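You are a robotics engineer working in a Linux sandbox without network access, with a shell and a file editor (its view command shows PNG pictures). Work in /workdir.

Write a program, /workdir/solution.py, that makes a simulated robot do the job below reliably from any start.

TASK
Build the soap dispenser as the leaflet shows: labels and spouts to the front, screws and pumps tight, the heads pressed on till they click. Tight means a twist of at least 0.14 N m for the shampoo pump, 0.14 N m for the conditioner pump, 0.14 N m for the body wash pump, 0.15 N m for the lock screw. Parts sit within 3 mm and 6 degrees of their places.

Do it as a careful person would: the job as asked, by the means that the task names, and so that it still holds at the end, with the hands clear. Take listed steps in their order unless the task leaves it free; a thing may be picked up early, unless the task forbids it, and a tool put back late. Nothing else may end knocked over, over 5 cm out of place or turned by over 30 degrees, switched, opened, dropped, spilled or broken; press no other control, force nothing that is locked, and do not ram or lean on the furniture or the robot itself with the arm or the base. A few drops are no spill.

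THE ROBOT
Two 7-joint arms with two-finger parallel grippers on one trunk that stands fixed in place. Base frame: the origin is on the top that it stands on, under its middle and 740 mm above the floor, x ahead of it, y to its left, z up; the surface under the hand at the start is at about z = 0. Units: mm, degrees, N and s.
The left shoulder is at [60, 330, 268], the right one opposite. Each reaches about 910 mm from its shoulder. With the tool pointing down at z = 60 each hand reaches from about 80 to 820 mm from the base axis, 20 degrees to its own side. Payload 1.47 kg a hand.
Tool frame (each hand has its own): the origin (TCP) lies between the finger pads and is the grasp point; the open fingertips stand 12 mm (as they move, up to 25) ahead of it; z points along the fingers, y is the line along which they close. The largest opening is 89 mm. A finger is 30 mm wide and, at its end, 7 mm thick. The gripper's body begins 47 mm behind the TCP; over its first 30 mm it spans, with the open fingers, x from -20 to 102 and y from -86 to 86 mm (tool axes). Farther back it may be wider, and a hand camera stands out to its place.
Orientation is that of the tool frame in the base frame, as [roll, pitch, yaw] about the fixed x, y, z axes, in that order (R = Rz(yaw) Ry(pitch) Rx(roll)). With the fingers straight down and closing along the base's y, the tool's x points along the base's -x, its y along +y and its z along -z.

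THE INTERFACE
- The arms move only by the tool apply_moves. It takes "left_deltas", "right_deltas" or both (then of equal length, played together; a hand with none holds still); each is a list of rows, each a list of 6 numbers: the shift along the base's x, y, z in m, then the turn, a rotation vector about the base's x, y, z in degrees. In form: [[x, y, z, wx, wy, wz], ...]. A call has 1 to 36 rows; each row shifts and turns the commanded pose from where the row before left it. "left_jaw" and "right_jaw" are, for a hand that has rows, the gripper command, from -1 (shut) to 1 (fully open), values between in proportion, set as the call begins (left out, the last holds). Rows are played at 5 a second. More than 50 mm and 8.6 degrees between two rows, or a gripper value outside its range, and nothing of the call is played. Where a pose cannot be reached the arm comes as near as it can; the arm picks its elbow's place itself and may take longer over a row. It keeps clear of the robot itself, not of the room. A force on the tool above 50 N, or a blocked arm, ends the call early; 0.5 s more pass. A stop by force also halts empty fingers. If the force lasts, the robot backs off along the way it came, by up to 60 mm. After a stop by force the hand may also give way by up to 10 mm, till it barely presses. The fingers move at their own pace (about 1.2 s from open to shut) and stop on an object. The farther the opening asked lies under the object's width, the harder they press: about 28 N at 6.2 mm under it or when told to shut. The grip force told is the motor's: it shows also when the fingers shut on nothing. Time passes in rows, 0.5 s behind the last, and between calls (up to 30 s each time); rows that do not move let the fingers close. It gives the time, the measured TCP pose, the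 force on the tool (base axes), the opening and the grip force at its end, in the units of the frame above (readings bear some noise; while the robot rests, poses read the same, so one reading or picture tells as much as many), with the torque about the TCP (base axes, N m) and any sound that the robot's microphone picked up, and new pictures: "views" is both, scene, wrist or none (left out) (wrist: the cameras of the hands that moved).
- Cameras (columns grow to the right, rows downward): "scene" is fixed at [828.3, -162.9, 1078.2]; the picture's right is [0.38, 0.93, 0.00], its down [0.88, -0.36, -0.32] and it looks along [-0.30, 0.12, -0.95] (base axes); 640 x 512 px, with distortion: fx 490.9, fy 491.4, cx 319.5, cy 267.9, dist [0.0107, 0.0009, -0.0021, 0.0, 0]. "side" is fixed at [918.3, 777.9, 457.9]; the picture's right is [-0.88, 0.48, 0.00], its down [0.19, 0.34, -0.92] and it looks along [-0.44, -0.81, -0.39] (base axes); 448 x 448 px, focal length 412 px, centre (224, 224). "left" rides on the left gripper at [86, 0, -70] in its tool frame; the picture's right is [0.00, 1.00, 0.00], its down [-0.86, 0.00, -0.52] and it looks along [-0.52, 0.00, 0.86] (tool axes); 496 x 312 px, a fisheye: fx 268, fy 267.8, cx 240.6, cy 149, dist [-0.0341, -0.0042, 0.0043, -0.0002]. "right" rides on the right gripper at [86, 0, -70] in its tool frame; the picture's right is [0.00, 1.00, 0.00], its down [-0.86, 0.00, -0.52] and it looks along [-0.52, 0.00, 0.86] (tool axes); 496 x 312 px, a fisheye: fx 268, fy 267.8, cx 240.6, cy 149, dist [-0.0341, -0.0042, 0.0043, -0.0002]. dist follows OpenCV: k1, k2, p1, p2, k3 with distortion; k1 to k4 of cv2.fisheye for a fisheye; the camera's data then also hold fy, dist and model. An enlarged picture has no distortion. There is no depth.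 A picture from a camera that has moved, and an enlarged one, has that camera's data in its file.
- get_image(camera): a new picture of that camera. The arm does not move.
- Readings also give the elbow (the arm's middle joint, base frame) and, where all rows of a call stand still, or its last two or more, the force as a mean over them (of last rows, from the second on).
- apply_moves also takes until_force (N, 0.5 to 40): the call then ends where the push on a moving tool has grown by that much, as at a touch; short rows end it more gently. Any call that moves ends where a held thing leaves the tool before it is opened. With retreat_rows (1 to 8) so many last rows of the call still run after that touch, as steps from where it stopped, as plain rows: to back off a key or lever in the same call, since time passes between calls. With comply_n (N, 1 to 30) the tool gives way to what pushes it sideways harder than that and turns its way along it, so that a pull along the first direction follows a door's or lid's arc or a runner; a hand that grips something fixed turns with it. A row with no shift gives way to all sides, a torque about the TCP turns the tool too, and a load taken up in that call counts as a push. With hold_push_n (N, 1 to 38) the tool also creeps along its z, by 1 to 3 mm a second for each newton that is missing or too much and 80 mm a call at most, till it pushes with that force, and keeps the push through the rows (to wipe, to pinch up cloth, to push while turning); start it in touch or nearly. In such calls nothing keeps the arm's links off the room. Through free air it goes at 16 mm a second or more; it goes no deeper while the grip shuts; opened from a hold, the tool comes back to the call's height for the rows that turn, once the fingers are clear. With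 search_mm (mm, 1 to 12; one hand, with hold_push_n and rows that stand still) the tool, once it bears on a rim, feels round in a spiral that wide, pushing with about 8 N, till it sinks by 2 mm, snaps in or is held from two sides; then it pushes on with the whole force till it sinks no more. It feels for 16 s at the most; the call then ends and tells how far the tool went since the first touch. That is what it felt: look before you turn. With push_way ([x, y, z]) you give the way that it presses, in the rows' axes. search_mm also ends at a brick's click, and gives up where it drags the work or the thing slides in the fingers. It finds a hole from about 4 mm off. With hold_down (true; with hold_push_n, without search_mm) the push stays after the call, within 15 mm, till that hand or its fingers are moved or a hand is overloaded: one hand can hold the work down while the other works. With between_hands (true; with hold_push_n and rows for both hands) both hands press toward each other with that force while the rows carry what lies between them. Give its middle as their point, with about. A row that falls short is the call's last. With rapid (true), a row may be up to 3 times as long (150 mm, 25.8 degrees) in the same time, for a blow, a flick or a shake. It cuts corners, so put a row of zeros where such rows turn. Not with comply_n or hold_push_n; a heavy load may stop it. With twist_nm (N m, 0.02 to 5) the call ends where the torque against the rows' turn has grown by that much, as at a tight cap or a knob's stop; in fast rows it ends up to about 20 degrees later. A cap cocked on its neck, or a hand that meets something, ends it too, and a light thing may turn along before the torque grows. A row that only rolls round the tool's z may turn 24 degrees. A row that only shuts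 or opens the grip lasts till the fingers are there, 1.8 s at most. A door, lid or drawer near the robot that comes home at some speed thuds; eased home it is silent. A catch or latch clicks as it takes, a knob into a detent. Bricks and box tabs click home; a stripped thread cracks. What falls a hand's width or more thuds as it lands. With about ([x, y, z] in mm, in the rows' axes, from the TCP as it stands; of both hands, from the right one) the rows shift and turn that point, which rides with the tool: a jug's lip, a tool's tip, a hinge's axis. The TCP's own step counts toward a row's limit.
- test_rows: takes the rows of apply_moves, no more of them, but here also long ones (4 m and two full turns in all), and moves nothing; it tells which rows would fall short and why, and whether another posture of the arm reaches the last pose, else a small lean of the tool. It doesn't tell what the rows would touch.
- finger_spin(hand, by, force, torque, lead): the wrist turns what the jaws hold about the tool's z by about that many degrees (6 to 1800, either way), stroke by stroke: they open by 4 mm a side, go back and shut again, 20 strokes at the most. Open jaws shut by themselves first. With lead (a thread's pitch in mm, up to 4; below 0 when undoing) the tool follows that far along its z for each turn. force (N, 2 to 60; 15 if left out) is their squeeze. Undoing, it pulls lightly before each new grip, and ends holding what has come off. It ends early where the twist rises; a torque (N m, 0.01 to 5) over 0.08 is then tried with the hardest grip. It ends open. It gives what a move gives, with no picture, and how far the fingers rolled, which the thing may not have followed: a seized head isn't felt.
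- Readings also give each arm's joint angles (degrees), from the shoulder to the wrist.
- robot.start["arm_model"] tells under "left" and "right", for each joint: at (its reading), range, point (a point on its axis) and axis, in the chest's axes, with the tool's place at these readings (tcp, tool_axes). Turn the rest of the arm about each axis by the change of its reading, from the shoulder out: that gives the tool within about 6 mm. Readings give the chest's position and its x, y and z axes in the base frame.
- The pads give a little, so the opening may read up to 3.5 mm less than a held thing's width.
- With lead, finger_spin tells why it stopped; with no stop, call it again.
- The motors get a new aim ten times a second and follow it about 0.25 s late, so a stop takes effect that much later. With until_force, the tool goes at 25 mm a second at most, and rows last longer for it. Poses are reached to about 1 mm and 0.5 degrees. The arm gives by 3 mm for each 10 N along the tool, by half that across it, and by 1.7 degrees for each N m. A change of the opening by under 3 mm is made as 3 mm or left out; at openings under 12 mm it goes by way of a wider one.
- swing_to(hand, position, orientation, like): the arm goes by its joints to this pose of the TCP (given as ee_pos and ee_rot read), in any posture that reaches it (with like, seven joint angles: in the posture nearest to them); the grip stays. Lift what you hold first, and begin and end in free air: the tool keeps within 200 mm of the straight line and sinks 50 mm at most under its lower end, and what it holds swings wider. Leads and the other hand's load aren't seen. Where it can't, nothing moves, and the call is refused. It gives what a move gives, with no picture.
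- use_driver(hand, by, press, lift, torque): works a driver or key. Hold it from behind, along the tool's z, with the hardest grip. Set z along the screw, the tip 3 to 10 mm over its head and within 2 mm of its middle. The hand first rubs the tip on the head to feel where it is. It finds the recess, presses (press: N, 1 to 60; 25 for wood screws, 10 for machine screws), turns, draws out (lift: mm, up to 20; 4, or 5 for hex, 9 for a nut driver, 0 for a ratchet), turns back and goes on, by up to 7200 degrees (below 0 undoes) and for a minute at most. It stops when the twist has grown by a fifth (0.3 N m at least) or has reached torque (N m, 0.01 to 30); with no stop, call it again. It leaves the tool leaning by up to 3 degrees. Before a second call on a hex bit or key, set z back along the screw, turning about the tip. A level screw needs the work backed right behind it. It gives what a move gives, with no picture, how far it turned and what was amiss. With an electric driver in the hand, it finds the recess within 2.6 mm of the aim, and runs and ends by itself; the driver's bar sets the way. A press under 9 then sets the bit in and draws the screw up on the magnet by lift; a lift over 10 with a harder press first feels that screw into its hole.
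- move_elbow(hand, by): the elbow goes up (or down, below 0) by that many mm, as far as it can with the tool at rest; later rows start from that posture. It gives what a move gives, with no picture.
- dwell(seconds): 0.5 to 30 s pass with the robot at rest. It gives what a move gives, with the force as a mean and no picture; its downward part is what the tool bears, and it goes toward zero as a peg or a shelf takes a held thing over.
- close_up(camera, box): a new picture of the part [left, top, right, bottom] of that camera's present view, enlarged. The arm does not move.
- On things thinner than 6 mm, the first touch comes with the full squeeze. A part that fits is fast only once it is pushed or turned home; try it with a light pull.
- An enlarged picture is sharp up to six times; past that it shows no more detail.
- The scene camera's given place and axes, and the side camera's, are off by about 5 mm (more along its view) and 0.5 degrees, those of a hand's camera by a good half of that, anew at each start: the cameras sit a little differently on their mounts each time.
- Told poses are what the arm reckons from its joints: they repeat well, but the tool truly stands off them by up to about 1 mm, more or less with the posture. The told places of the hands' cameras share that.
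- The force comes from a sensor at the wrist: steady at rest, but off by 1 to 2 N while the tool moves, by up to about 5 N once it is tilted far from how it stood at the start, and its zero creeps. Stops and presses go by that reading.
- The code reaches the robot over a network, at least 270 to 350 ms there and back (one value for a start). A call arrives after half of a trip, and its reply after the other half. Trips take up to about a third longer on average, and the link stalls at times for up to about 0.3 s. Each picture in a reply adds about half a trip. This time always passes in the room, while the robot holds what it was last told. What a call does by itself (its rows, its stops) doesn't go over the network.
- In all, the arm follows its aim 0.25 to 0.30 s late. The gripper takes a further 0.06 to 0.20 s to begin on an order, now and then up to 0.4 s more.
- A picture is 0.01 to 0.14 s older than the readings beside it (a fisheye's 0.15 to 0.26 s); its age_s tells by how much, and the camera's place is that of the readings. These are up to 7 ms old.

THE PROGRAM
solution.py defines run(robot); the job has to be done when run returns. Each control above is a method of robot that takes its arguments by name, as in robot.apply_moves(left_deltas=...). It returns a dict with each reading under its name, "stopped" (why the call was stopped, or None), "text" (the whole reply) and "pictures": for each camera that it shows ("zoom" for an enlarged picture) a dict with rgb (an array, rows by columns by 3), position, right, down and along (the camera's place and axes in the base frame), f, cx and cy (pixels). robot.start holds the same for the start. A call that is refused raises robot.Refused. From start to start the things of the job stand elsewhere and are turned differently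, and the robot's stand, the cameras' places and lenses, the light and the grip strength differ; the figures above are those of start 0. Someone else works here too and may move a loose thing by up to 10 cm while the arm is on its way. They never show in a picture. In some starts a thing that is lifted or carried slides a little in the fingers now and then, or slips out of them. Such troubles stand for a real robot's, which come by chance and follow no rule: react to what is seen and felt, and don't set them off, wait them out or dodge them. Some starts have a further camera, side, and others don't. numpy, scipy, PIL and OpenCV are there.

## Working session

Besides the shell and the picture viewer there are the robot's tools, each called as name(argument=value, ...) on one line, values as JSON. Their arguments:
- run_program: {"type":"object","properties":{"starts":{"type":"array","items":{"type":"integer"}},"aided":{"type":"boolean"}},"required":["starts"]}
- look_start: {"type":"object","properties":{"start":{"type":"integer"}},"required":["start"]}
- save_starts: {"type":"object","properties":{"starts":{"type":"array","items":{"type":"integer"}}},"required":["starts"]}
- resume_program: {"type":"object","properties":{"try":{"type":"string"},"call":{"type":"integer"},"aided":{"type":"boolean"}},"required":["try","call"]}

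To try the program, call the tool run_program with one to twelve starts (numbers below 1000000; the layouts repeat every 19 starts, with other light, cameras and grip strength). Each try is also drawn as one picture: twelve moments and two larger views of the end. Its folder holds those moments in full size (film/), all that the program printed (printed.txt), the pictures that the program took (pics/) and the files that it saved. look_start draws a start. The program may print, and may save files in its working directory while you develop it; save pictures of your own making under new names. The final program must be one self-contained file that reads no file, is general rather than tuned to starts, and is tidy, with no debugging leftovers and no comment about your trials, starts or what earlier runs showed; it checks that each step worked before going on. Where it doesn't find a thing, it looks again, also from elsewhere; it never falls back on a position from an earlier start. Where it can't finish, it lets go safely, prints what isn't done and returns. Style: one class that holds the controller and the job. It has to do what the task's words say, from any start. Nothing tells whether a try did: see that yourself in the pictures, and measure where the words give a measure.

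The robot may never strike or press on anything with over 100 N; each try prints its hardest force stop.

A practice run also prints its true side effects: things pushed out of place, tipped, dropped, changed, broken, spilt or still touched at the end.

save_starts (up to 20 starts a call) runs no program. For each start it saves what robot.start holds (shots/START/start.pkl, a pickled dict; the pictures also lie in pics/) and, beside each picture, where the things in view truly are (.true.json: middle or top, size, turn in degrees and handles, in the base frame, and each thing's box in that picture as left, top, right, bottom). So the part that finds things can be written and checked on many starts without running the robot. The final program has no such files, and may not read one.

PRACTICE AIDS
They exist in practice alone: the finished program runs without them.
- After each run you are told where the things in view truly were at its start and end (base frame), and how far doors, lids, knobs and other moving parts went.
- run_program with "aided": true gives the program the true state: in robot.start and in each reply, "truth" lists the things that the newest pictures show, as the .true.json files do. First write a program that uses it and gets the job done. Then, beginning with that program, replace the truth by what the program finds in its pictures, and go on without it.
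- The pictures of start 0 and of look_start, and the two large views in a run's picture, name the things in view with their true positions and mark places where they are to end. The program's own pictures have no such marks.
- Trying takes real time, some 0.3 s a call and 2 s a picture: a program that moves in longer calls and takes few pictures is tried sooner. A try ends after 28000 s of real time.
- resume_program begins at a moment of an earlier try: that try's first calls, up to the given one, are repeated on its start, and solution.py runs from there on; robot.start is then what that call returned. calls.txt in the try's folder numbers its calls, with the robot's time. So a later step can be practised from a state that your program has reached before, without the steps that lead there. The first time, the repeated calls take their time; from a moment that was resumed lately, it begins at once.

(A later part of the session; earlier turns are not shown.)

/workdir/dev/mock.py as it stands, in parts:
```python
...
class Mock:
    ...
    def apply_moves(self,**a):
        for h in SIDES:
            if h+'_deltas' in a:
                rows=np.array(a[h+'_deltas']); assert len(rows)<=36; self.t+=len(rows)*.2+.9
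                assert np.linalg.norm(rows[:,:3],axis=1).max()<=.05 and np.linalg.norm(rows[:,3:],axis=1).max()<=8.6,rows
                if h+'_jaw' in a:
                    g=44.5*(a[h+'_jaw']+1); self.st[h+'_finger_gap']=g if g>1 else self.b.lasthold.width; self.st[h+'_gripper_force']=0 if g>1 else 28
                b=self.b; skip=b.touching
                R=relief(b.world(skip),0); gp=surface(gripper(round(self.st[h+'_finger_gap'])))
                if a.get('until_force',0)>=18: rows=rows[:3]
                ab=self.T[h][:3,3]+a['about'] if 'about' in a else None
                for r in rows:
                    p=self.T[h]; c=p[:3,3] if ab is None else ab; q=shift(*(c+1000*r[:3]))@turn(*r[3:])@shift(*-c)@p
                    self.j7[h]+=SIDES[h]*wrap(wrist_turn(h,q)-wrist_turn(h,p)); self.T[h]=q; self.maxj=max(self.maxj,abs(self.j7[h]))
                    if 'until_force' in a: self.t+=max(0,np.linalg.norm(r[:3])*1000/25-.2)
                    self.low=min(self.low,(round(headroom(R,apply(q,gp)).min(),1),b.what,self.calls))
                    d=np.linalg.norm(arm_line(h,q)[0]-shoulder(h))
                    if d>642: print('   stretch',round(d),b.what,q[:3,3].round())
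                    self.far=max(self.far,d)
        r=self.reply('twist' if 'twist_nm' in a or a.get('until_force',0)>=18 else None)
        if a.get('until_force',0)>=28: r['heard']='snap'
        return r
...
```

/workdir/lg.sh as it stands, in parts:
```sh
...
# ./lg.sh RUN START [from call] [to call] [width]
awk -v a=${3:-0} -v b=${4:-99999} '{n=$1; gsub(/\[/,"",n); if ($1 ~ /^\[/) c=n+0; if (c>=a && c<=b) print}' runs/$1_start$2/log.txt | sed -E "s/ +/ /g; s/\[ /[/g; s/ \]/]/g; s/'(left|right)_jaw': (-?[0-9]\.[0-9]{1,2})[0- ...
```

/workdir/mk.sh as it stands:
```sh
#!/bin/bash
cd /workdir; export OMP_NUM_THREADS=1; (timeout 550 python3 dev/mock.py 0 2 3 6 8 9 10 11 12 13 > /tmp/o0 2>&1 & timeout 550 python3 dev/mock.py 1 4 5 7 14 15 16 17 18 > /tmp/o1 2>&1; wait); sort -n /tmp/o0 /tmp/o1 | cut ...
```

```bash
cd /workdir
for s in 86 93 85; do grep -B3 "FAILED.*slipped" runs/015_start$s/log.txt | sed -E "s/ T \[[^]]*\]//; s/ J \[[^]]*\]//" | cut -c1-135; done
```

```text
[51 731]       TRUE drip grid [579.0, 170.0, 16.0] 90.0 tilt 0
[51 731]     l 14  t188 [570.3 134.  181.4] y-89 l0.4 F [-0.2  0.2 -0.2] gap 0.0 20.7 stopped in row 5 ( 
[51 731]       TEXT stopped in row 5 (left hand): the held thing left the tool; the commanded pose is now the measured one
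[51 731] FAILED the drip grid the grid slipped out of the fingers
[77 975]       TRUE shampoo flask [641.0, -118.0, 35.0] -32.0 tilt 88
[77 975]     l 27  t255 [534.2  34.6 231.4] y14 l0.2 F [ 1.  -0.3 -0.5] gap 8.7 0.9 stopped in row 17  
[77 975]       TEXT stopped in row 17 (left hand): the held thing left the tool; the commanded pose is now the measured one
[77 975] FAILED the orange flask the orange flask slipped out of the fingers
[33 567]       TRUE drip pan [628.0, -215.0, 15.0] 71.0 tilt 5
[33 567]     r 22  t144 [ 600.9 -166.6  171.7] y57 l0.3 F [0.1 0.2 0.2] gap 0.0 22.5 stopped in row 8 ( {'heard': 'thud'}
[33 567]       TEXT heard: thud / stopped in row 8 (right hand): the held thing left the tool; the commanded pose is now the measured o
[33 567] FAILED the drip pan the pan slipped out of the fingers
--
[91 1161]       TRUE drip grid [595.0, 314.0, 16.0] 93.0 tilt 0
[91 1161]     l 15  t327 [592.8 268.3 177.4] y-76 l0.3 F [-0.1  0.2 -0.7] gap 0.0 23.2 stopped in row 5 ( 
[91 1161]       TEXT stopped in row 5 (left hand): the held thing left the tool; the commanded pose is now the measured one
[91 1161] FAILED the drip grid the grid slipped out of the fingers
```

```bash
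cd /workdir; f() { sed -E "s/ J \[[^]]*\]//; s/'until_force'/uf/; s/^\[([0-9]+) [0-9]+\] +/\1 /; s/ gap [0-9. ]+//" | cut -c1-${1:-150}; }; grep -h -B3 -A1 "TEXT.*\(50\|force on\|overload\)" runs/015_start88/log.txt | grep -v "rolled\|finger_spin" | tail -6 | f 200; echo; grep -A9 "TURN TEST" runs/015_start92/log.txt | f; echo; grep -h "\] click\|\] seated .* head\|\] left .* pump" runs/015_start{92,85,88}/log.txt | sed -E 's/^\[[0-9 ]*\] //; s/\[ *([^ ]+) +([^ ]+) +([^ ]+) +[^ ]+ +[^ ]+ +([^ ]+) *\]/\1 \2 \3 \4/' | tr '\n' ';' | cut -c1-1900; echo; grep -B5 "FAILED the blue pump" runs/015_start88/log.txt | f
```

```text
390 TRUE conditioner pump head [531.0, 7.0, 157.0] -33.0 tilt 0
390 TRUE body wash pump head [584.0, -29.0, 157.0] -34.0 tilt 0
390 l 19 {uf: 28} t1168 [592.8 -12.8 191. ] y237 l1.9 F [-2.6  0.9  1.9] T [-0.05 -0.27  0.  ]stopped in row 15  {'heard': 'snap'}
390 TEXT heard: snap / stops so far: 1, the hardest at 50 N / stopped in row 15 (left hand): the force on the tool passed its limit at 50 N (the readings are from after the stop); the commanded pose i
390 click 28 snap

302 TURN TEST
303 TRUE shampoo flask [571.0, 104.0, 73.0] -105.0 tilt 0
303 TRUE body wash flask [538.0, -14.0, 73.0] -104.0 tilt 0
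303 TRUE shampoo pump [571.0, 104.0, 88.0] 74.0 tilt 0
303 TRUE body wash pump [538.0, -14.0, 88.0] 45.0 tilt 0
303 TRUE shampoo pump head [554.0, 109.0, 156.0] -106.0 tilt 3
303 TRUE conditioner pump head [539.0, 52.0, 156.0] -114.0 tilt 2
303 l 12 {'twist_nm': 0.1} t1013 [559.4  44.6 177.2] y171 l10.0 F [-0.6 -0.2 -0.2] T [ 0.03 -0.07  0.04]
305 TRUE conditioner pump head [538.0, 50.0, 156.0] -105.0 tilt 2
305 l 11 {'twist_nm': 0.1} t1017 [559.3  45.  177.2] y180 l9.9 F [-0.7 -0.1 -0.2] T [ 0.04 -0.09 -0.03]

left orange pump 7.8 0;left orange pump -0.4 0.24;left green pump 8.2 0;left green pump -0.8 0.24;left blue pump 8.4 0;left blue pump -0.3 0.24;click 18 None;click 28 snap;seated orange head 0.78 -3.02 0.63 1.18 -0.33;click 18 snap;seated green head 0.88 0.03 0.3 -0.05 0.99;seated green head 0.89 0.4 0.02 0.15 1.09;click 18 None;click 28 snap;seated blue head 0.83 -2.88 0.76 1.24 0.4;left orange pump 8.2 0;left orange pump -1.0 0.0;left orange pump -0.8 0.24;left green pump 8.5 0;left green pump -0.3 0.24;left blue pump 8.8 0;left blue pump -1.0 0.24;click 18 snap;seated orange head 0.9 0.7 -1.61 1.2 -0.89;click 18 None;click 28 snap;seated blue head 0.91 -0.15 1.23 1.22 1.04;click 18 snap;seated green head 0.9 0.26 -0.75 0.97 -0.86;seated green head 0.91 0.23 -0.1 1.11 -1.59;left orange pump 7.9 0;left orange pump -0.8 0.0;left orange pump -1.2 0.24;left green pump 8.7 0;left green pump -0.5 0.24;left blue pump 8.1 0;left blue pump -1.0 0;left blue pump -0.4 0.24;click 18 snap;seated orange head 0.9 0.19 0.62 1.09 -0.7;click 18 None;click 28 snap;seated green head 0.91 -0.24 2.3 0.6 0.69;seated green head 0.89 -0.47 0.41 0.91 0.56;click 18 None;click 28 snap;seated blue head 0.91 1.01 2.07 2.22 -0.4;

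242 r 3 {'right_jaw': -0.0337078651685393} t835 [589.4 -10.9 153.7] y220 l0.7 F [-0.2  0.4  0.7] T [-0.07  0.    0.02]
243 r 4  t837 [589.5 -12.2 198.5] y220 l0.7 F [-0.1  0.4 -0.2] T [-0.07  0.    0.02]
244 r 25 {'right_jaw': -0.0337078651685393} t843 [589.5 -11.7 198.7] y31 l0.1 F [-0.1  0.9  0.4] T [-0.15  0.01  0.03]
245 fit69 stand [522.5    7.61   0.   -34.2    0.  ] d [-4.61 -2.03  0.    0.    0.   -0.64] score 0.53
246 fit70 blue pump [585.01 -11.2   12.1   30.38   0.  ] d [-0.01 -0.27 -6.59  0.    0.   -0.  ] score 0.23
246 FAILED the blue pump the blue pump is not where it should be
```

```bash
cd /workdir && ls && wc -l src/*.py dev/*.py && cat build.sh && cat src/e_robot.py
```

```text
__pycache__
build.sh
dev
lg.sh
lq.sh
mk.sh
mont.py
old_src
pics
pv.py
runs
shots
solution.py
src
start0
tab.py
    81 src/a_geom.py
   379 src/b_vision.py
   194 src/c_parts.py
   144 src/d_search.py
   881 src/e_robot.py
    16 dev/b1.py
    20 dev/b2.py
    27 dev/b3.py
    28 dev/b4.py
    31 dev/b5.py
    35 dev/b6.py
    12 dev/b7.py
    15 dev/b8.py
     9 dev/c1.py
     9 dev/c2.py
    26 dev/col.py
    18 dev/e1.py
    21 dev/e2.py
     8 dev/e3.py
    18 dev/e4.py
     9 dev/fitlib.py
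    11 dev/h1.py
    91 dev/harness.py
    16 dev/m1.py
    33 dev/m2.py
    37 dev/m3.py
    29 dev/m4.py
    20 dev/mc.py
    18 dev/meas.py
    96 dev/mock.py
    15 dev/moved.py
    10 dev/pk.py
    18 dev/reach.py
    19 dev/s1.py
    12 dev/s2.py
    28 dev/s3.py
     5 dev/s4.py
    16 dev/s5.py
     7 dev/s6.py
    12 dev/sc1.py
    24 dev/scenes.py
    12 dev/t1.py
    18 dev/t2.py
    60 dev/t3.py
     8 dev/t4.py
    38 dev/t5.py
    38 dev/t6.py
    10 dev/truth.py
    44 dev/vis.py
    81 dev/xlib.py
  2807 total
#!/bin/bash
# ./build.sh            final program;  ./build.sh dev/tN.py   with harness and test script
cd /workdir
if [ -z "$1" ]; then cat src/*.py > solution.py; else cat src/*.py dev/harness.py "$1" > solution.py; fi
python3 -m py_compile solution.py && (python3 -m pyflakes solution.py 2>/dev/null | grep -v "imported but\|redefinition" | head; true)


# ---------------------------------------------------------------- the controller and the job

ATTEMPTS = 5
CRUISE = 140.0            # the hands cross the table above the tallest loose part
SURE, CLEAR = 0.45, 0.68  # the agreement at which a fit counts, and at which one view is enough
TIGHT, FIRM = 0.24, 0.175  # the twist that screws and pumps get, and the least that will do, N m
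DOWN = [0, 0, -1]

# Heights in the stand's frame: a screw's tip and a pump's foot as they meet the thread, and tight.
SCREW_SET, SCREW_TIGHT = 109.5, 103.0
PUMP_SET, PUMP_TIGHT = 27.0, 18.5
SOCKET = 10.0  # how deep a stem goes into its head

# Places to try round a seat, the likeliest first: a camera tells less along its view (x) than across.
PECKS = sorted(((i + j / 2, 0.87 * j, 0) for i, j in product(range(-5, 6), repeat=2)),
               key=lambda spot: math.hypot(spot[0] + 0.2, 1.6 * spot[1]))[:23]

# Grip: the part's pose in the tool's frame. It came from origin and goes to place: a pose in the
# frame of what it is mounted on or, for a part that is only set aside, in the base frame.
Load = namedtuple("Load", "hand name grip width origin place aside")

# The steps of one stage may be done in any order.
Step = namedtuple("Step", "stage what part action")


class Failed(Exception):
    """A step did not work."""


class Stuck(Failed):
    """A step did not work, though all things are where they are known to be."""


class Builder:
    def __init__(self, robot):
        self.robot = robot
        self.state = robot.start
        self.lenses = robot.start["pictures"]
        self.mounts = {camera: np.eye(4) for camera in ("scene", *SIDES)}
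        self.tools = {hand: self.reading(hand) for hand in SIDES}  # steadier than single readings
        self.tint = None
        self.places = {}   # the pose of every known thing that is not in a hand or on the stand
        self.mounted = {}  # the poses of the mounted parts in the stand's frame
        self.load = None
        self.clicked = False

    # ---- moving

    def call(self, control, **arguments):
        reply = getattr(self.robot, control)(**arguments)
        if "left_ee_pos" in reply:
            self.state = reply
        self.clicked |= bool(re.search("snap|click", str(reply.get("heard"))))
        return reply

    def reading(self, hand):
        pose = shift(*self.state[f"{hand}_ee_pos"])
        pose[:3, :3] = Rotation.from_euler("xyz", self.state[f"{hand}_ee_rot"], degrees=True).as_matrix()
        return pose

    def gap(self, hand):
        return self.state[f"{hand}_finger_gap"]

    def play(self, hand, rows, opening=None, **options):
        """Plays rows (mm and degrees) in as many calls as it takes; tells whether all were played."""
        aim = self.tools[hand]
        for row in rows:
            aim = shift(*(aim[:3, 3] + row[:3])) @ turn(*row[3:]) @ shift(*-aim[:3, 3]) @ aim
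        rows = (np.array(rows) / [1000, 1000, 1000, 1, 1, 1]).tolist()
        if opening is not None:
            options[f"{hand}_jaw"] = float(np.clip(opening / 44.5 - 1, -1, 1))
        for first in range(0, len(rows), 36):
            stopped = self.call("apply_moves", **{f"{hand}_deltas": rows[first:first + 36]}, **options)["stopped"]
            if stopped:
                break
        self.tools[hand] = self.reading(hand) if stopped or differ(aim, self.reading(hand), 1.8, 0.8) else aim
        if self.load and opening is None and abs(self.gap(self.load.hand) - self.load.width) > 4 - 2 * (self.load.width < 8):
            name, self.load = self.load.name, None
            raise Failed(f"the {name} slipped out of the fingers")
        return not stopped

    def move(self, hand, *poses, step=40.0, rate=8.4, rest=2, **options):
        """Goes through the poses in straight lines and rests."""
        rows, start = [], self.tools[hand]
        for pose in poses:
            way = pose[:3, 3] - start[:3, 3]
            twist = Rotation.from_matrix(pose[:3, :3] @ start[:3, :3].T).as_rotvec(degrees=True)
            count = max(1, math.ceil(max(np.linalg.norm(way) / step, np.linalg.norm(twist) / rate)))
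            rows += [np.append(way, twist) / count] * count
            start = pose
        return self.play(hand, rows + [np.zeros(6)] * rest, **options)

    def reach(self, hand, *poses, **options):
        """Goes through free air to the last of the poses, and makes sure that it got there."""
        for way in (poses, poses[-1:]):
            if not self.move(hand, *way, **options):
                raise Failed(f"the {hand} hand was stopped: {self.state['stopped']}")
            if not differ(self.tools[hand], poses[-1], 1, 0.5):
                return
        raise Failed(f"the {hand} hand does not reach {poses[-1][:3, 3].round()}")

    def rise(self, hand, height, step=12.0, **options):
        return self.move(hand, shift(z=height) @ self.tools[hand], step=step, rest=0, **options)

    def lower(self, hand, goal, force=4.0, step=1.5, beyond=2.0):
        """Goes down to a pose and a little farther, till it touches; gives how far above it that was."""
        self.move(hand, shift(z=-beyond) @ goal, step=step, rest=1, until_force=force)
        return self.reading(hand)[2, 3] - goal[2, 3]

    def peck(self, hand, goal, spot, lift):
        """Goes up a little and down again to a spot beside the goal; gives how far above it that touched."""
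        aim, height = shift(*apply(turn(z=tool_yaw(goal)), spot)) @ goal, self.tools[hand][2, 3] + lift
        self.move(hand, shift(z=lift) @ self.tools[hand], shift(z=height - aim[2, 3]) @ aim, step=3, rest=1)
        return self.lower(hand, aim, 3, step=1.0)

    def press(self, hand, force):
        self.move(hand, shift(z=-34) @ self.tools[hand], step=2, until_force=force)
        self.note("click", force, self.state.get("heard"))

    def jaws(self, hand, opening):
        self.play(hand, np.zeros((3, 6)), opening)

    def travel(self, hand, goal, opening=None, stay_high=False):
        """Goes to a pose over everything in the way, with the other arm aside."""
        for other in SIDES:
            if other != hand and differ(self.tools[other], self.berth(other), 30, 20):
                self.park(other)
        self.cross(hand, goal, opening, stay_high)

    def berth(self, hand):
        return shift(330, 540 * SIDES[hand], 330) @ downward(38 * SIDES[hand])

    def park(self, hand):
        if differ(self.tools[hand], self.berth(hand), 30, 20):
            self.cross(hand, self.berth(hand), stay_high=True)

    def cross(self, hand, goal, opening=None, stay_high=False):
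        """Goes up, over and down to a pose, turning the way that suits the wrist."""
        self.raise_elbow(hand)
        start = self.tools[hand]
        wound = SIDES[hand] * self.state[f"{hand}_joint angles"][6]
        wound += wrap(wrist_turn(hand, start) - wound)
        spin = wrist_turn(hand, goal) - wound + wrap(bearing(hand, goal) - bearing(hand, start))
        lean = Rotation.from_matrix(start[:3, :3].T @ (turn(z=-spin) @ goal)[:3, :3]).as_rotvec(degrees=True)
        count = max(1, math.ceil(max(apart(start, goal) / 39, (abs(spin) + np.linalg.norm(lean)) / 8.2)))
        poses = []
        for share in np.linspace(0, 1, count + 1):
            pose = turn(z=share * spin) @ start @ turn(*(share * lean))
            pose[:3, 3] = start[:3, 3] + share * (goal[:3, 3] - start[:3, 3])
            poses.append(pose)
        needs = self.safe_heights(hand, poses, opening, CRUISE if apart(start, goal) > 90 else 0)
        for pose, need in zip(poses, np.minimum(np.maximum.accumulate(needs), np.maximum.accumulate(needs[::-1])[::-1])):
            pose[2, 3] = need
        self.reach(hand, *poses, *([] if stay_high else [goal]), step=48, opening=opening)

    def raise_elbow(self, hand):
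        """Keeps the elbow over the arm's line, or the shoulder would wind itself up."""
        aside = apply(turn(z=-bearing(hand, self.tools[hand])), self.state[f"{hand}_elbow"] - shoulder(hand))[1]
        if abs(aside) > 85:
            self.call("move_elbow", hand=hand, by=100)
            self.tools[hand] = self.reading(hand)

    def safe_heights(self, hand, poses, opening, lowest):
        """For each pose the TCP's height at which the hand and its load pass over the things nearby."""
        local = [surface(gripper(round(gap))) for gap in (self.gap(hand), opening) if gap is not None]
        margin = 15
        if self.load and self.load.hand == hand:
            local, margin = [*local, apply(self.load.grip, surface(model_of(self.load.name)))], 30
        near, broad = (relief(self.obstacles(), by) for by in (25, 60))
        heights = []
        for pose in poses:
            points = apply(pose, np.vstack(local))
            heights.append(pose[2, 3] + max(0, margin - headroom(near, points).min(), lowest - points[:, 2].min(),
                                            60 - headroom(broad, arm_line(hand, pose)).min()))
        return np.array(heights)

    # ---- what is where

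    def pose_of(self, name):
        return self.places["stand"] @ self.mounted[name] if name in self.mounted else self.places[name]

    def world(self, *without):
        """The known things outside the hands as models and poses."""
        return [(model_of(name), self.pose_of(name)) for name in (*self.places, *self.mounted) if name not in without]

    def looks(self, name):
        """The model that a thing is fitted by, and what it stands for: the stand goes with its flasks."""
        flasks = [each for each in self.mounted if name == "stand" and kind_of(each) == "flask"]
        extra = tuple(solid._replace(x=x, y=y, low=solid.low + z, high=solid.high + z)
                      for x, y, z in (self.mounted[flask][:3, 3].round() for flask in flasks) for solid in FLASK)
        return model_of(name) + extra, [name, *flasks]

    def on_tray(self, point):
        return any((np.abs(apply(inv(self.places[tray]), point)[:2]) < (137, 132)).all() for tray in TRAYS)

    def obstacles(self, without=None):
        """The known things, and the room behind and beside the trays, which the hands leave alone."""
        things = self.world(without)
        if all(tray in self.places for tray in TRAYS):
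            (back, _), (right, left) = self.area(*TRAYS, margin=25)
            behind = tuple(Solid(28, left - right, 1, 0, 40 * k, 14 - 28 * k, (left + right) / 2) for k in range(1, 8))
            beside = tuple(Solid(500, 200, 1, 0, 120, 100, y) for y in (right - 105, left + 105))
            things.append((behind + beside, shift(back)))
        return things

    def area(self, *names, margin):
        """The bounds in x and in y of some things."""
        points = np.vstack([apply(self.pose_of(name), surface(model_of(name))) for name in names])
        return tuple(zip(points.min(0)[:2] - margin, points.max(0)[:2] + margin))

    def nearer_hand(self, pose):
        return "left" if pose[1, 3] > 0 else "right"

    # ---- seeing

    def look(self, camera, *things, margin):
        """A view that shows the things (models and poses) and a margin round them as large as it can."""
        points = np.vstack([apply(pose, surface(grown(model, margin))) for model, pose in things])
        lens = self.lenses[camera]
        told = self.tools[camera] @ CAMERA if camera in SIDES else camera_pose(lens)
        pixels = project(lens, points, told @ self.mounts[camera])
        size = np.array(lens["rgb"].shape[1::-1])
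        low, high = np.clip(pixels.min(0), 0, size), np.clip(pixels.max(0), 0, size)
        if camera in SIDES and (high - low).max() > size[1]:
            picture = self.call("get_image", camera=camera)["pictures"][camera]
        else:
            half = np.maximum((high - low) / 2, size[0] / 12)
            middle = np.clip((low + high) / 2, half, size - half)
            box = [int(round(value)) for value in (*(middle - half), *(middle + half))]
            picture = self.call("close_up", camera=camera, box=box)["pictures"]["zoom"]
            picture = shrunk(picture, np.linalg.norm(points.mean(0) - told[:3, 3]) / picture["f"] / 0.12)
        if camera not in SIDES:
            return make_view(picture, self.mounts[camera])
        self.tools[camera] = camera_pose(picture) @ inv(CAMERA)
        hand = grown(gripper(round(self.gap(camera)))[:-2], 1.2)
        return make_view(picture, self.mounts[camera], [(hand, self.tools[camera])])

    def look_from(self, hand, yaw, ahead, height, model, pose, margin):
        """A view of a thing from the side toward yaw, with the tool so far that way and so high."""
        arm = apply(flat(*pose[:2, 3], 0, yaw), [ahead, 0, 0])[:2] - shoulder(hand)[:2]
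        place = shoulder(hand)[:2] + arm * min(1, 655 / np.linalg.norm(arm))
        self.travel(hand, shift(*place, height) @ downward(yaw), stay_high=True)
        return self.look(hand, (model, pose), margin=margin)

    def overview(self):
        """The table as the scene camera sees it with both arms aside, in three enlarged views."""
        for hand in SIDES:
            self.park(hand)
        return [self.look("scene", ((Solid(420, 400, 1, 0, 100),), shift(510, y)), margin=0) for y in (-340, 0, 340)]

    def scout(self, area):
        """An area of the table as the hand cameras see it from high above."""
        (back, front), (right, left) = area
        views = []
        for y in np.linspace(right + 90, left - 90, math.ceil((left - right) / 240)):
            pose = shift((back + front) / 2, y)
            views.append(self.look_from(self.nearer_hand(pose), 0, 90, 290, RIM, pose, 100))
< truncated lines 334-678 >
...se Failed(f"the {name} met something as it was set down")
        self.places[name] = place
        self.let_go()

    def align(self, target, depth):
        """Brings the held part close over its seat on the target; gives the tool's pose for that seat."""
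        hand, seat = self.load.hand, self.load.place
        self.travel(hand, self.tool_for(shift(z=depth + 35) @ self.pose_of(target) @ seat))
        view = self.look(hand, self.held(), (STAND, self.places["stand"]), margin=12)
        self.check_load(view, widely=True)
        self.expect([view], "stand", (6, 6, 0, 0, 0, 2))
        goal = self.tool_for(self.pose_of(target) @ seat)
        self.reach(hand, shift(z=depth + 30) @ goal, shift(z=depth + 14) @ goal, step=10, rest=0)
        if self.lower(hand, shift(z=min(depth + 4, 26)) @ goal, step=5, beyond=0) > 4:
            raise Stuck(f"the {self.load.name} met something over its place")
        view = self.look(hand, self.held(), (model_of(self.load.name), self.pose_of(target) @ seat), margin=14)
        self.check_load(view, widely=False)
        self.measure([view], target, (1.5, 1.5, 0, 0, 0, 0.5 if target == "stand" else 0))
        return self.tool_for(self.pose_of(target) @ seat)

    def peck_in(self, goal, within):
        """Lowers the held part till the tool is this near its goal, trying round about where it catches."""
        centre, spots, catch = np.zeros(3), list(PECKS), -np.inf
        while spots:
            spot = centre + 0.9 * np.array(spots.pop(0))
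            short = self.peck(self.load.hand, goal, spot, 1.8 * (catch > 0))
            self.note("short", self.load.name, spot[:2], round(short, 1))
            if short < within:
                return True
            if short < catch - 3:  # through one hole and on the rim of the next
                centre, spots = spot, PECKS[1:]
            catch = short if catch < 0 else min(catch, short)
        return False

    def rub_in(self, goal, within):
        """Lowers the held part till the tool is this near its goal, feeling round under a push where it catches."""
        hand, depth = self.load.hand, HANDLING[kind_of(self.load.name)].depth
        for spin in (0, -1, 1):
            aim = self.tool_for(goal @ self.load.grip @ turn(z=spin))
            self.move(hand, shift(z=depth + 3) @ aim, step=3, rest=1)
            if self.lower(hand, aim, 3, step=1.0) > within:
                self.play(hand, np.zeros((3, 6)), hold_push_n=8, search_mm=3, push_way=DOWN)
            self.note("short", self.load.name, np.array([spin, 0.0]), round(self.reading(hand)[2, 3] - goal[2, 3], 1))
            if self.reading(hand)[2, 3] - goal[2, 3] < within:
                return True
            self.rise(hand, 8, step=3)
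        return False

    def tip_in(self, goal, within):
        """Dips one edge of the held part into its seat, draws it against the seat's side and lays it flat."""
        hand, name, grip, width = self.load[:4]
        (angle, edge, way), reliefs = TIPPING[name], self.reliefs()
        rim = goal @ grip @ shift(z=HANDLING[name].depth)

        def tipped(side, along, across, height):
            return self.tool_for(rim @ shift(along, side * (edge + way * across), height)
                                 @ turn(x=-side * angle) @ shift(y=-side * edge))

        side = min((-1, 1), key=lambda each: (min(strain(hand, tipped(each, 0, 4, 4), round(width), 5, reliefs), 50)
                                              + np.linalg.norm(arm_line(hand, tipped(each, 0, 4, 4))[0] - shoulder(hand)) / 200))
        for along, past in ((0, 2.7), (-1.3, 3.3), (1.3, 3.3), (-2.6, 4), (2.6, 4), (0, 4.5)):
            self.move(hand, tipped(side, along, 4, 4), step=3)
            short = self.lower(hand, tipped(side, along, 4, -4.5), 3, step=1.0, beyond=0)
            self.note("dipped", name, side, along, round(short, 1))
            if short < 2.3:
                self.move(hand, tipped(side, along, -past, -4.5), step=1.0, until_force=8)
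                level = stepped(self.tools[hand], self.held()[1] @ shift(y=side * edge), (0, 0, 0, side * angle, 0, 0))
                if any(self.move(hand, level, rate=2, until_force=4) for _ in range(2)):
                    short = self.lower(hand, shift(*along * rim[:3, 0]) @ goal, 5)
                    self.note("short", name, np.array([along, 0.0]), round(short, 1))
                    if short < within:
                        return True
            self.rise(hand, rim[2, 3] + 3 - apply(self.held()[1], surface(model_of(name)))[:, 2].min(), step=3)
        return False

    def insert(self, target, depth):
        """Brings the held part into its seat on the target, which it enters by this depth."""
        kind = kind_of(self.load.name)
        way_in = self.tip_in if kind in TIPPING else self.rub_in if kind == "flask" else self.peck_in
        if not way_in(self.align(target, depth), HANDLING[kind].within):
            raise Stuck(f"the {self.load.name} does not go into its place")

    def fetch(self, name, target, seat):
        """Gets a part into a hand in a grip that takes it to its seat."""
        for _ in range(4):
            if not self.load:
                self.take(name, target, seat)
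            if not self.load.aside:
                return
            self.set_down(self.load.place)
        raise Failed(f"the {name} does not come into the right grip")

    def release(self, target):
        """Leaves the held part in its seat on the target; tells which hand held it."""
        self.mounted[self.load.name] = self.mounted.get(target, np.eye(4)) @ self.load.place
        return self.let_go()

    def confirm(self, hand, name):
        """Makes sure that a part sits in its seat."""
        seat, kind = self.mounted[name], kind_of(name)
        view = self.look(hand, (model_of(name), self.pose_of(name)), margin=10)
        score = self.measure([view], name, (3, 3, 2, 0, 0, 0 if HANDLING[kind].period == 30 else 20 if kind == "head" else 3))
        self.note("seated", name, round(score, 2), inv(seat) @ self.mounted[name])
        if score < SURE + 0.1:
            self.places[name] = self.places["stand"] @ self.mounted.pop(name)
            self.examine(name)
            if differ(self.places[name], self.places["stand"] @ seat, 4.5, 6):
                raise Stuck(f"the {name} does not sit in its place")
            del self.places[name]
        self.mounted[name] = seat

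    # ---- the steps

    def mount(self, name, seat, target="stand"):
        """Puts a part into its seat, a pose in the target's frame."""
        if not self.load and kind_of(name) == "flask":
            self.face_front(name)
        self.fetch(name, target, seat)
        self.insert(target, HANDLING[kind_of(name)].depth)
        self.confirm(self.release(target), name)

    def set_screw(self, name):
        """Puts a screw into the free post that is farther from the screws' tray."""
        if not self.load and name not in self.places:
            self.find_screws()
        seats = [shift(side * POST_X, 0, SCREW_SET - POST_TOP) for side in (-1, 1)]
        seat = max((seat for seat in seats if all(apart(self.mounted["yoke"] @ seat, self.mounted[screw]) > 20
                                                  for screw in SCREWS if screw in self.mounted)),
                   key=lambda seat: apart(self.pose_of("yoke") @ seat, shift(*shoulder(self.nearer_hand(self.places["pump tray"])))))
        if not upright(self.load.origin if self.load else self.places[name]):
            for _ in range(3):
                if self.hemmed_in(name):
                    self.shove(name)
            self.fetch(name, "yoke", shift(z=7) @ seat)
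            self.insert("yoke", 4.5)
            self.places[name] = self.pose_of("yoke") @ seat
            hand = self.let_go()
            self.expect([self.look(hand, (SCREW, self.places[name]), margin=12)], name, (2, 2, 7, 0, 0, 0))
        self.mount(name, seat, "yoke")

    def tighten(self, name, lead, tight):
        """Turns a screw or a pump with the fingers till its foot is down at this height and it resists."""
        hold = min(holds(kind_of(name)), key=lambda each: each.pose[2, 2])
        pose, reliefs, twist = self.pose_of(name), self.reliefs(name), 0
        hand = min(SIDES, key=lambda side: strain(side, flat(*pose[:3, 3], bearing(side, pose)) @ hold.pose,
                                                  hold.opening, 30, reliefs))
        for force in (15, *[60] * 7):
            self.mounted[name] = flat(*self.mounted[name][:3, 3], bearing(hand, pose) - yaw_of(self.places["stand"]))
            self.travel(hand, shift(z=45) @ self.pose_of(name) @ hold.pose, hold.opening)
            self.expect([self.look(hand, (STAND, self.places["stand"]), margin=10)], "stand", (6, 6, 0, 0, 0, 3))
            self.expect([self.look(hand, (model_of(name)[1:], self.pose_of(name)), margin=12)], name, (0.5, 0.5, 6, 0, 0, 0))
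            left = self.mounted[name][2, 3] - tight
            self.note("left", name, round(left, 1), twist)
            if twist >= FIRM and left < 3:
                self.mounted[name][2, 3] = tight
                return
            tool = shift(z=max(-left, 0)) @ self.pose_of(name) @ hold.pose
            self.reach(hand, shift(z=40) @ tool, shift(z=30) @ tool, rest=0)
            if self.lower(hand, tool, step=4, beyond=0) > 3:
                raise Failed(f"the fingers met something over the {name}")
            follow = float(np.clip(left / 3, 0.1, lead))
            stopped = self.call("finger_spin", hand=hand, by=1150, lead=follow, force=force, torque=TIGHT)["stopped"] or ""
            reached = re.search(r"about ([\d.]+) N m", stopped)
            twist = float(reached[1]) if reached else TIGHT * ("torque asked" in stopped)
            self.tools[hand] = self.reading(hand)
            self.mounted[name][2, 3] = max(tight, self.mounted[name][2, 3] + self.tools[hand][2, 3] - tool[2, 3])
            self.jaws(hand, hold.opening)
            self.rise(hand, 45)
        raise Stuck(f"the {name} does not turn tight")

    def fit_pump(self, colour):
        """Screws a pump into its flask."""
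        name = f"{colour} pump"
        if name not in self.mounted:
            self.mount(name, shift(z=PUMP_SET - PLATE), f"{colour} flask")
        self.tighten(name, 3.0, PUMP_TIGHT)

    def press_head(self, colour):
        """Presses a head on its pump with the spout to the front, if need be with the shut fingertips."""
        name, pump = f"{colour} head", f"{colour} pump"
        self.mounted[pump] = shift(*self.mounted[pump][:3, 3])
        self.fetch(name, pump, flat(0, 0, STEM_TOP - SOCKET, -90))
        self.clicked = False
        self.insert(pump, SOCKET)
        self.press(self.load.hand, 18)
        hand = self.release(pump)
        for force in (28, 35, 40):
            if not self.clicked:
                self.jaws(hand, 0)
                tips = apply(self.tools[hand], [0, 0, fingertip(0)])
                over = shift(*apply(self.pose_of(name), [0, 0, 18 + SOCKET]) - tips) @ self.tools[hand]
                self.reach(hand, shift(z=10) @ over, over, step=10)
                self.press(hand, force)
                self.move(hand, shift(z=25) @ over, step=10, rest=0)
        self.confirm(hand, name)
        if not self.clicked:
            self.places[name] = self.places["stand"] @ self.mounted.pop(name)
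            raise Stuck(f"the {name} does not click")

    def steps(self):
        """The steps in the leaflet's order."""
        yield Step(1, "finding the parts", None, self.survey)
        yield Step(2, "the drip pan", "pan", partial(self.mount, "pan", shift(0, PAN_Y, PLATE)))
        yield Step(3, "the drip grid", "grid", partial(self.mount, "grid", shift(0, PAN_Y, PLATE + PAN_FLOOR)))
        for k, colour in enumerate(COLOURS):
            pocket = shift((k - 1) * POCKET_PITCH, POCKET_Y, PLATE)
            yield Step(4, f"the {colour} flask", f"{colour} flask", partial(self.mount, f"{colour} flask", pocket))
        yield Step(5, "the yoke", "yoke", partial(self.mount, "yoke", shift(0, POCKET_Y, POST_TOP)))
        for screw in SCREWS:
            yield Step(6.1, f"the {screw}", screw, partial(self.set_screw, screw))
        for screw in SCREWS:
            yield Step(6.2, f"tightening the {screw}", screw, partial(self.tighten, screw, 1.0, SCREW_TIGHT))
        for colour in COLOURS:
            yield Step(7, f"the {colour} pump", f"{colour} pump", partial(self.fit_pump, colour))
        for colour in COLOURS:
            yield Step(8, f"the {colour} head", f"{colour} head", partial(self.press_head, colour))

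    def withdraw(self):
        """Takes the hands up from whatever they were at."""
        for hand in SIDES:
            self.tools[hand] = self.reading(hand)
            if not (self.load and self.load.hand == hand) and self.state[f"{hand}_gripper_force"] > 5:
                self.jaws(hand, opening_for(self.gap(hand)))
            if self.tools[hand][2, 3] < 260:
                self.rise(hand, 25, step=5)

    def recover(self, needed):
        """Looks over the table anew for all that is loose, and above all for the part that is needed."""
        views = self.overview()
        for name in PARTS:
            if name in self.places and name != needed:
                self.locate(views, name)
        if needed in SCREWS:
            self.places.pop(needed, None)
        elif needed not in self.mounted and not self.load:
            self.seek(views, needed)

    def attempt(self, step):
        """Does a step, trying again where it goes wrong; tells whether it is done."""
        lost = False
        for attempt in range(ATTEMPTS):
            try:
                if attempt:
                    self.withdraw()
                if lost and step.part:
                    self.recover(step.part)
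                step.action()
                return True
            except (Failed, self.robot.Refused) as failure:
                print(f"{step.what}: {failure}")
                self.note("FAILED", step.what, failure)
                lost = not isinstance(failure, Stuck)
        return False

    def finish(self):
        """Puts back what a hand still holds, and takes the hands clear."""
        try:
            self.withdraw()
            if self.load:
                self.set_down(self.load.origin)
            for hand in SIDES:
                self.park(hand)
        except (Failed, self.robot.Refused) as failure:
            print(f"clearing the hands: {failure}")

    def build(self):
        steps = list(self.steps())
        while steps:
            step = min((step for step in steps if step.stage == steps[0].stage), key=lambda step: self.hemmed_in(step.part))
            if not self.attempt(step):
                break
            steps.remove(step)
        self.finish()
        print("Not done: " + ", ".join(step.what for step in steps) if steps else "The dispenser is built.")


def run(robot):
    Builder(robot).build()
```

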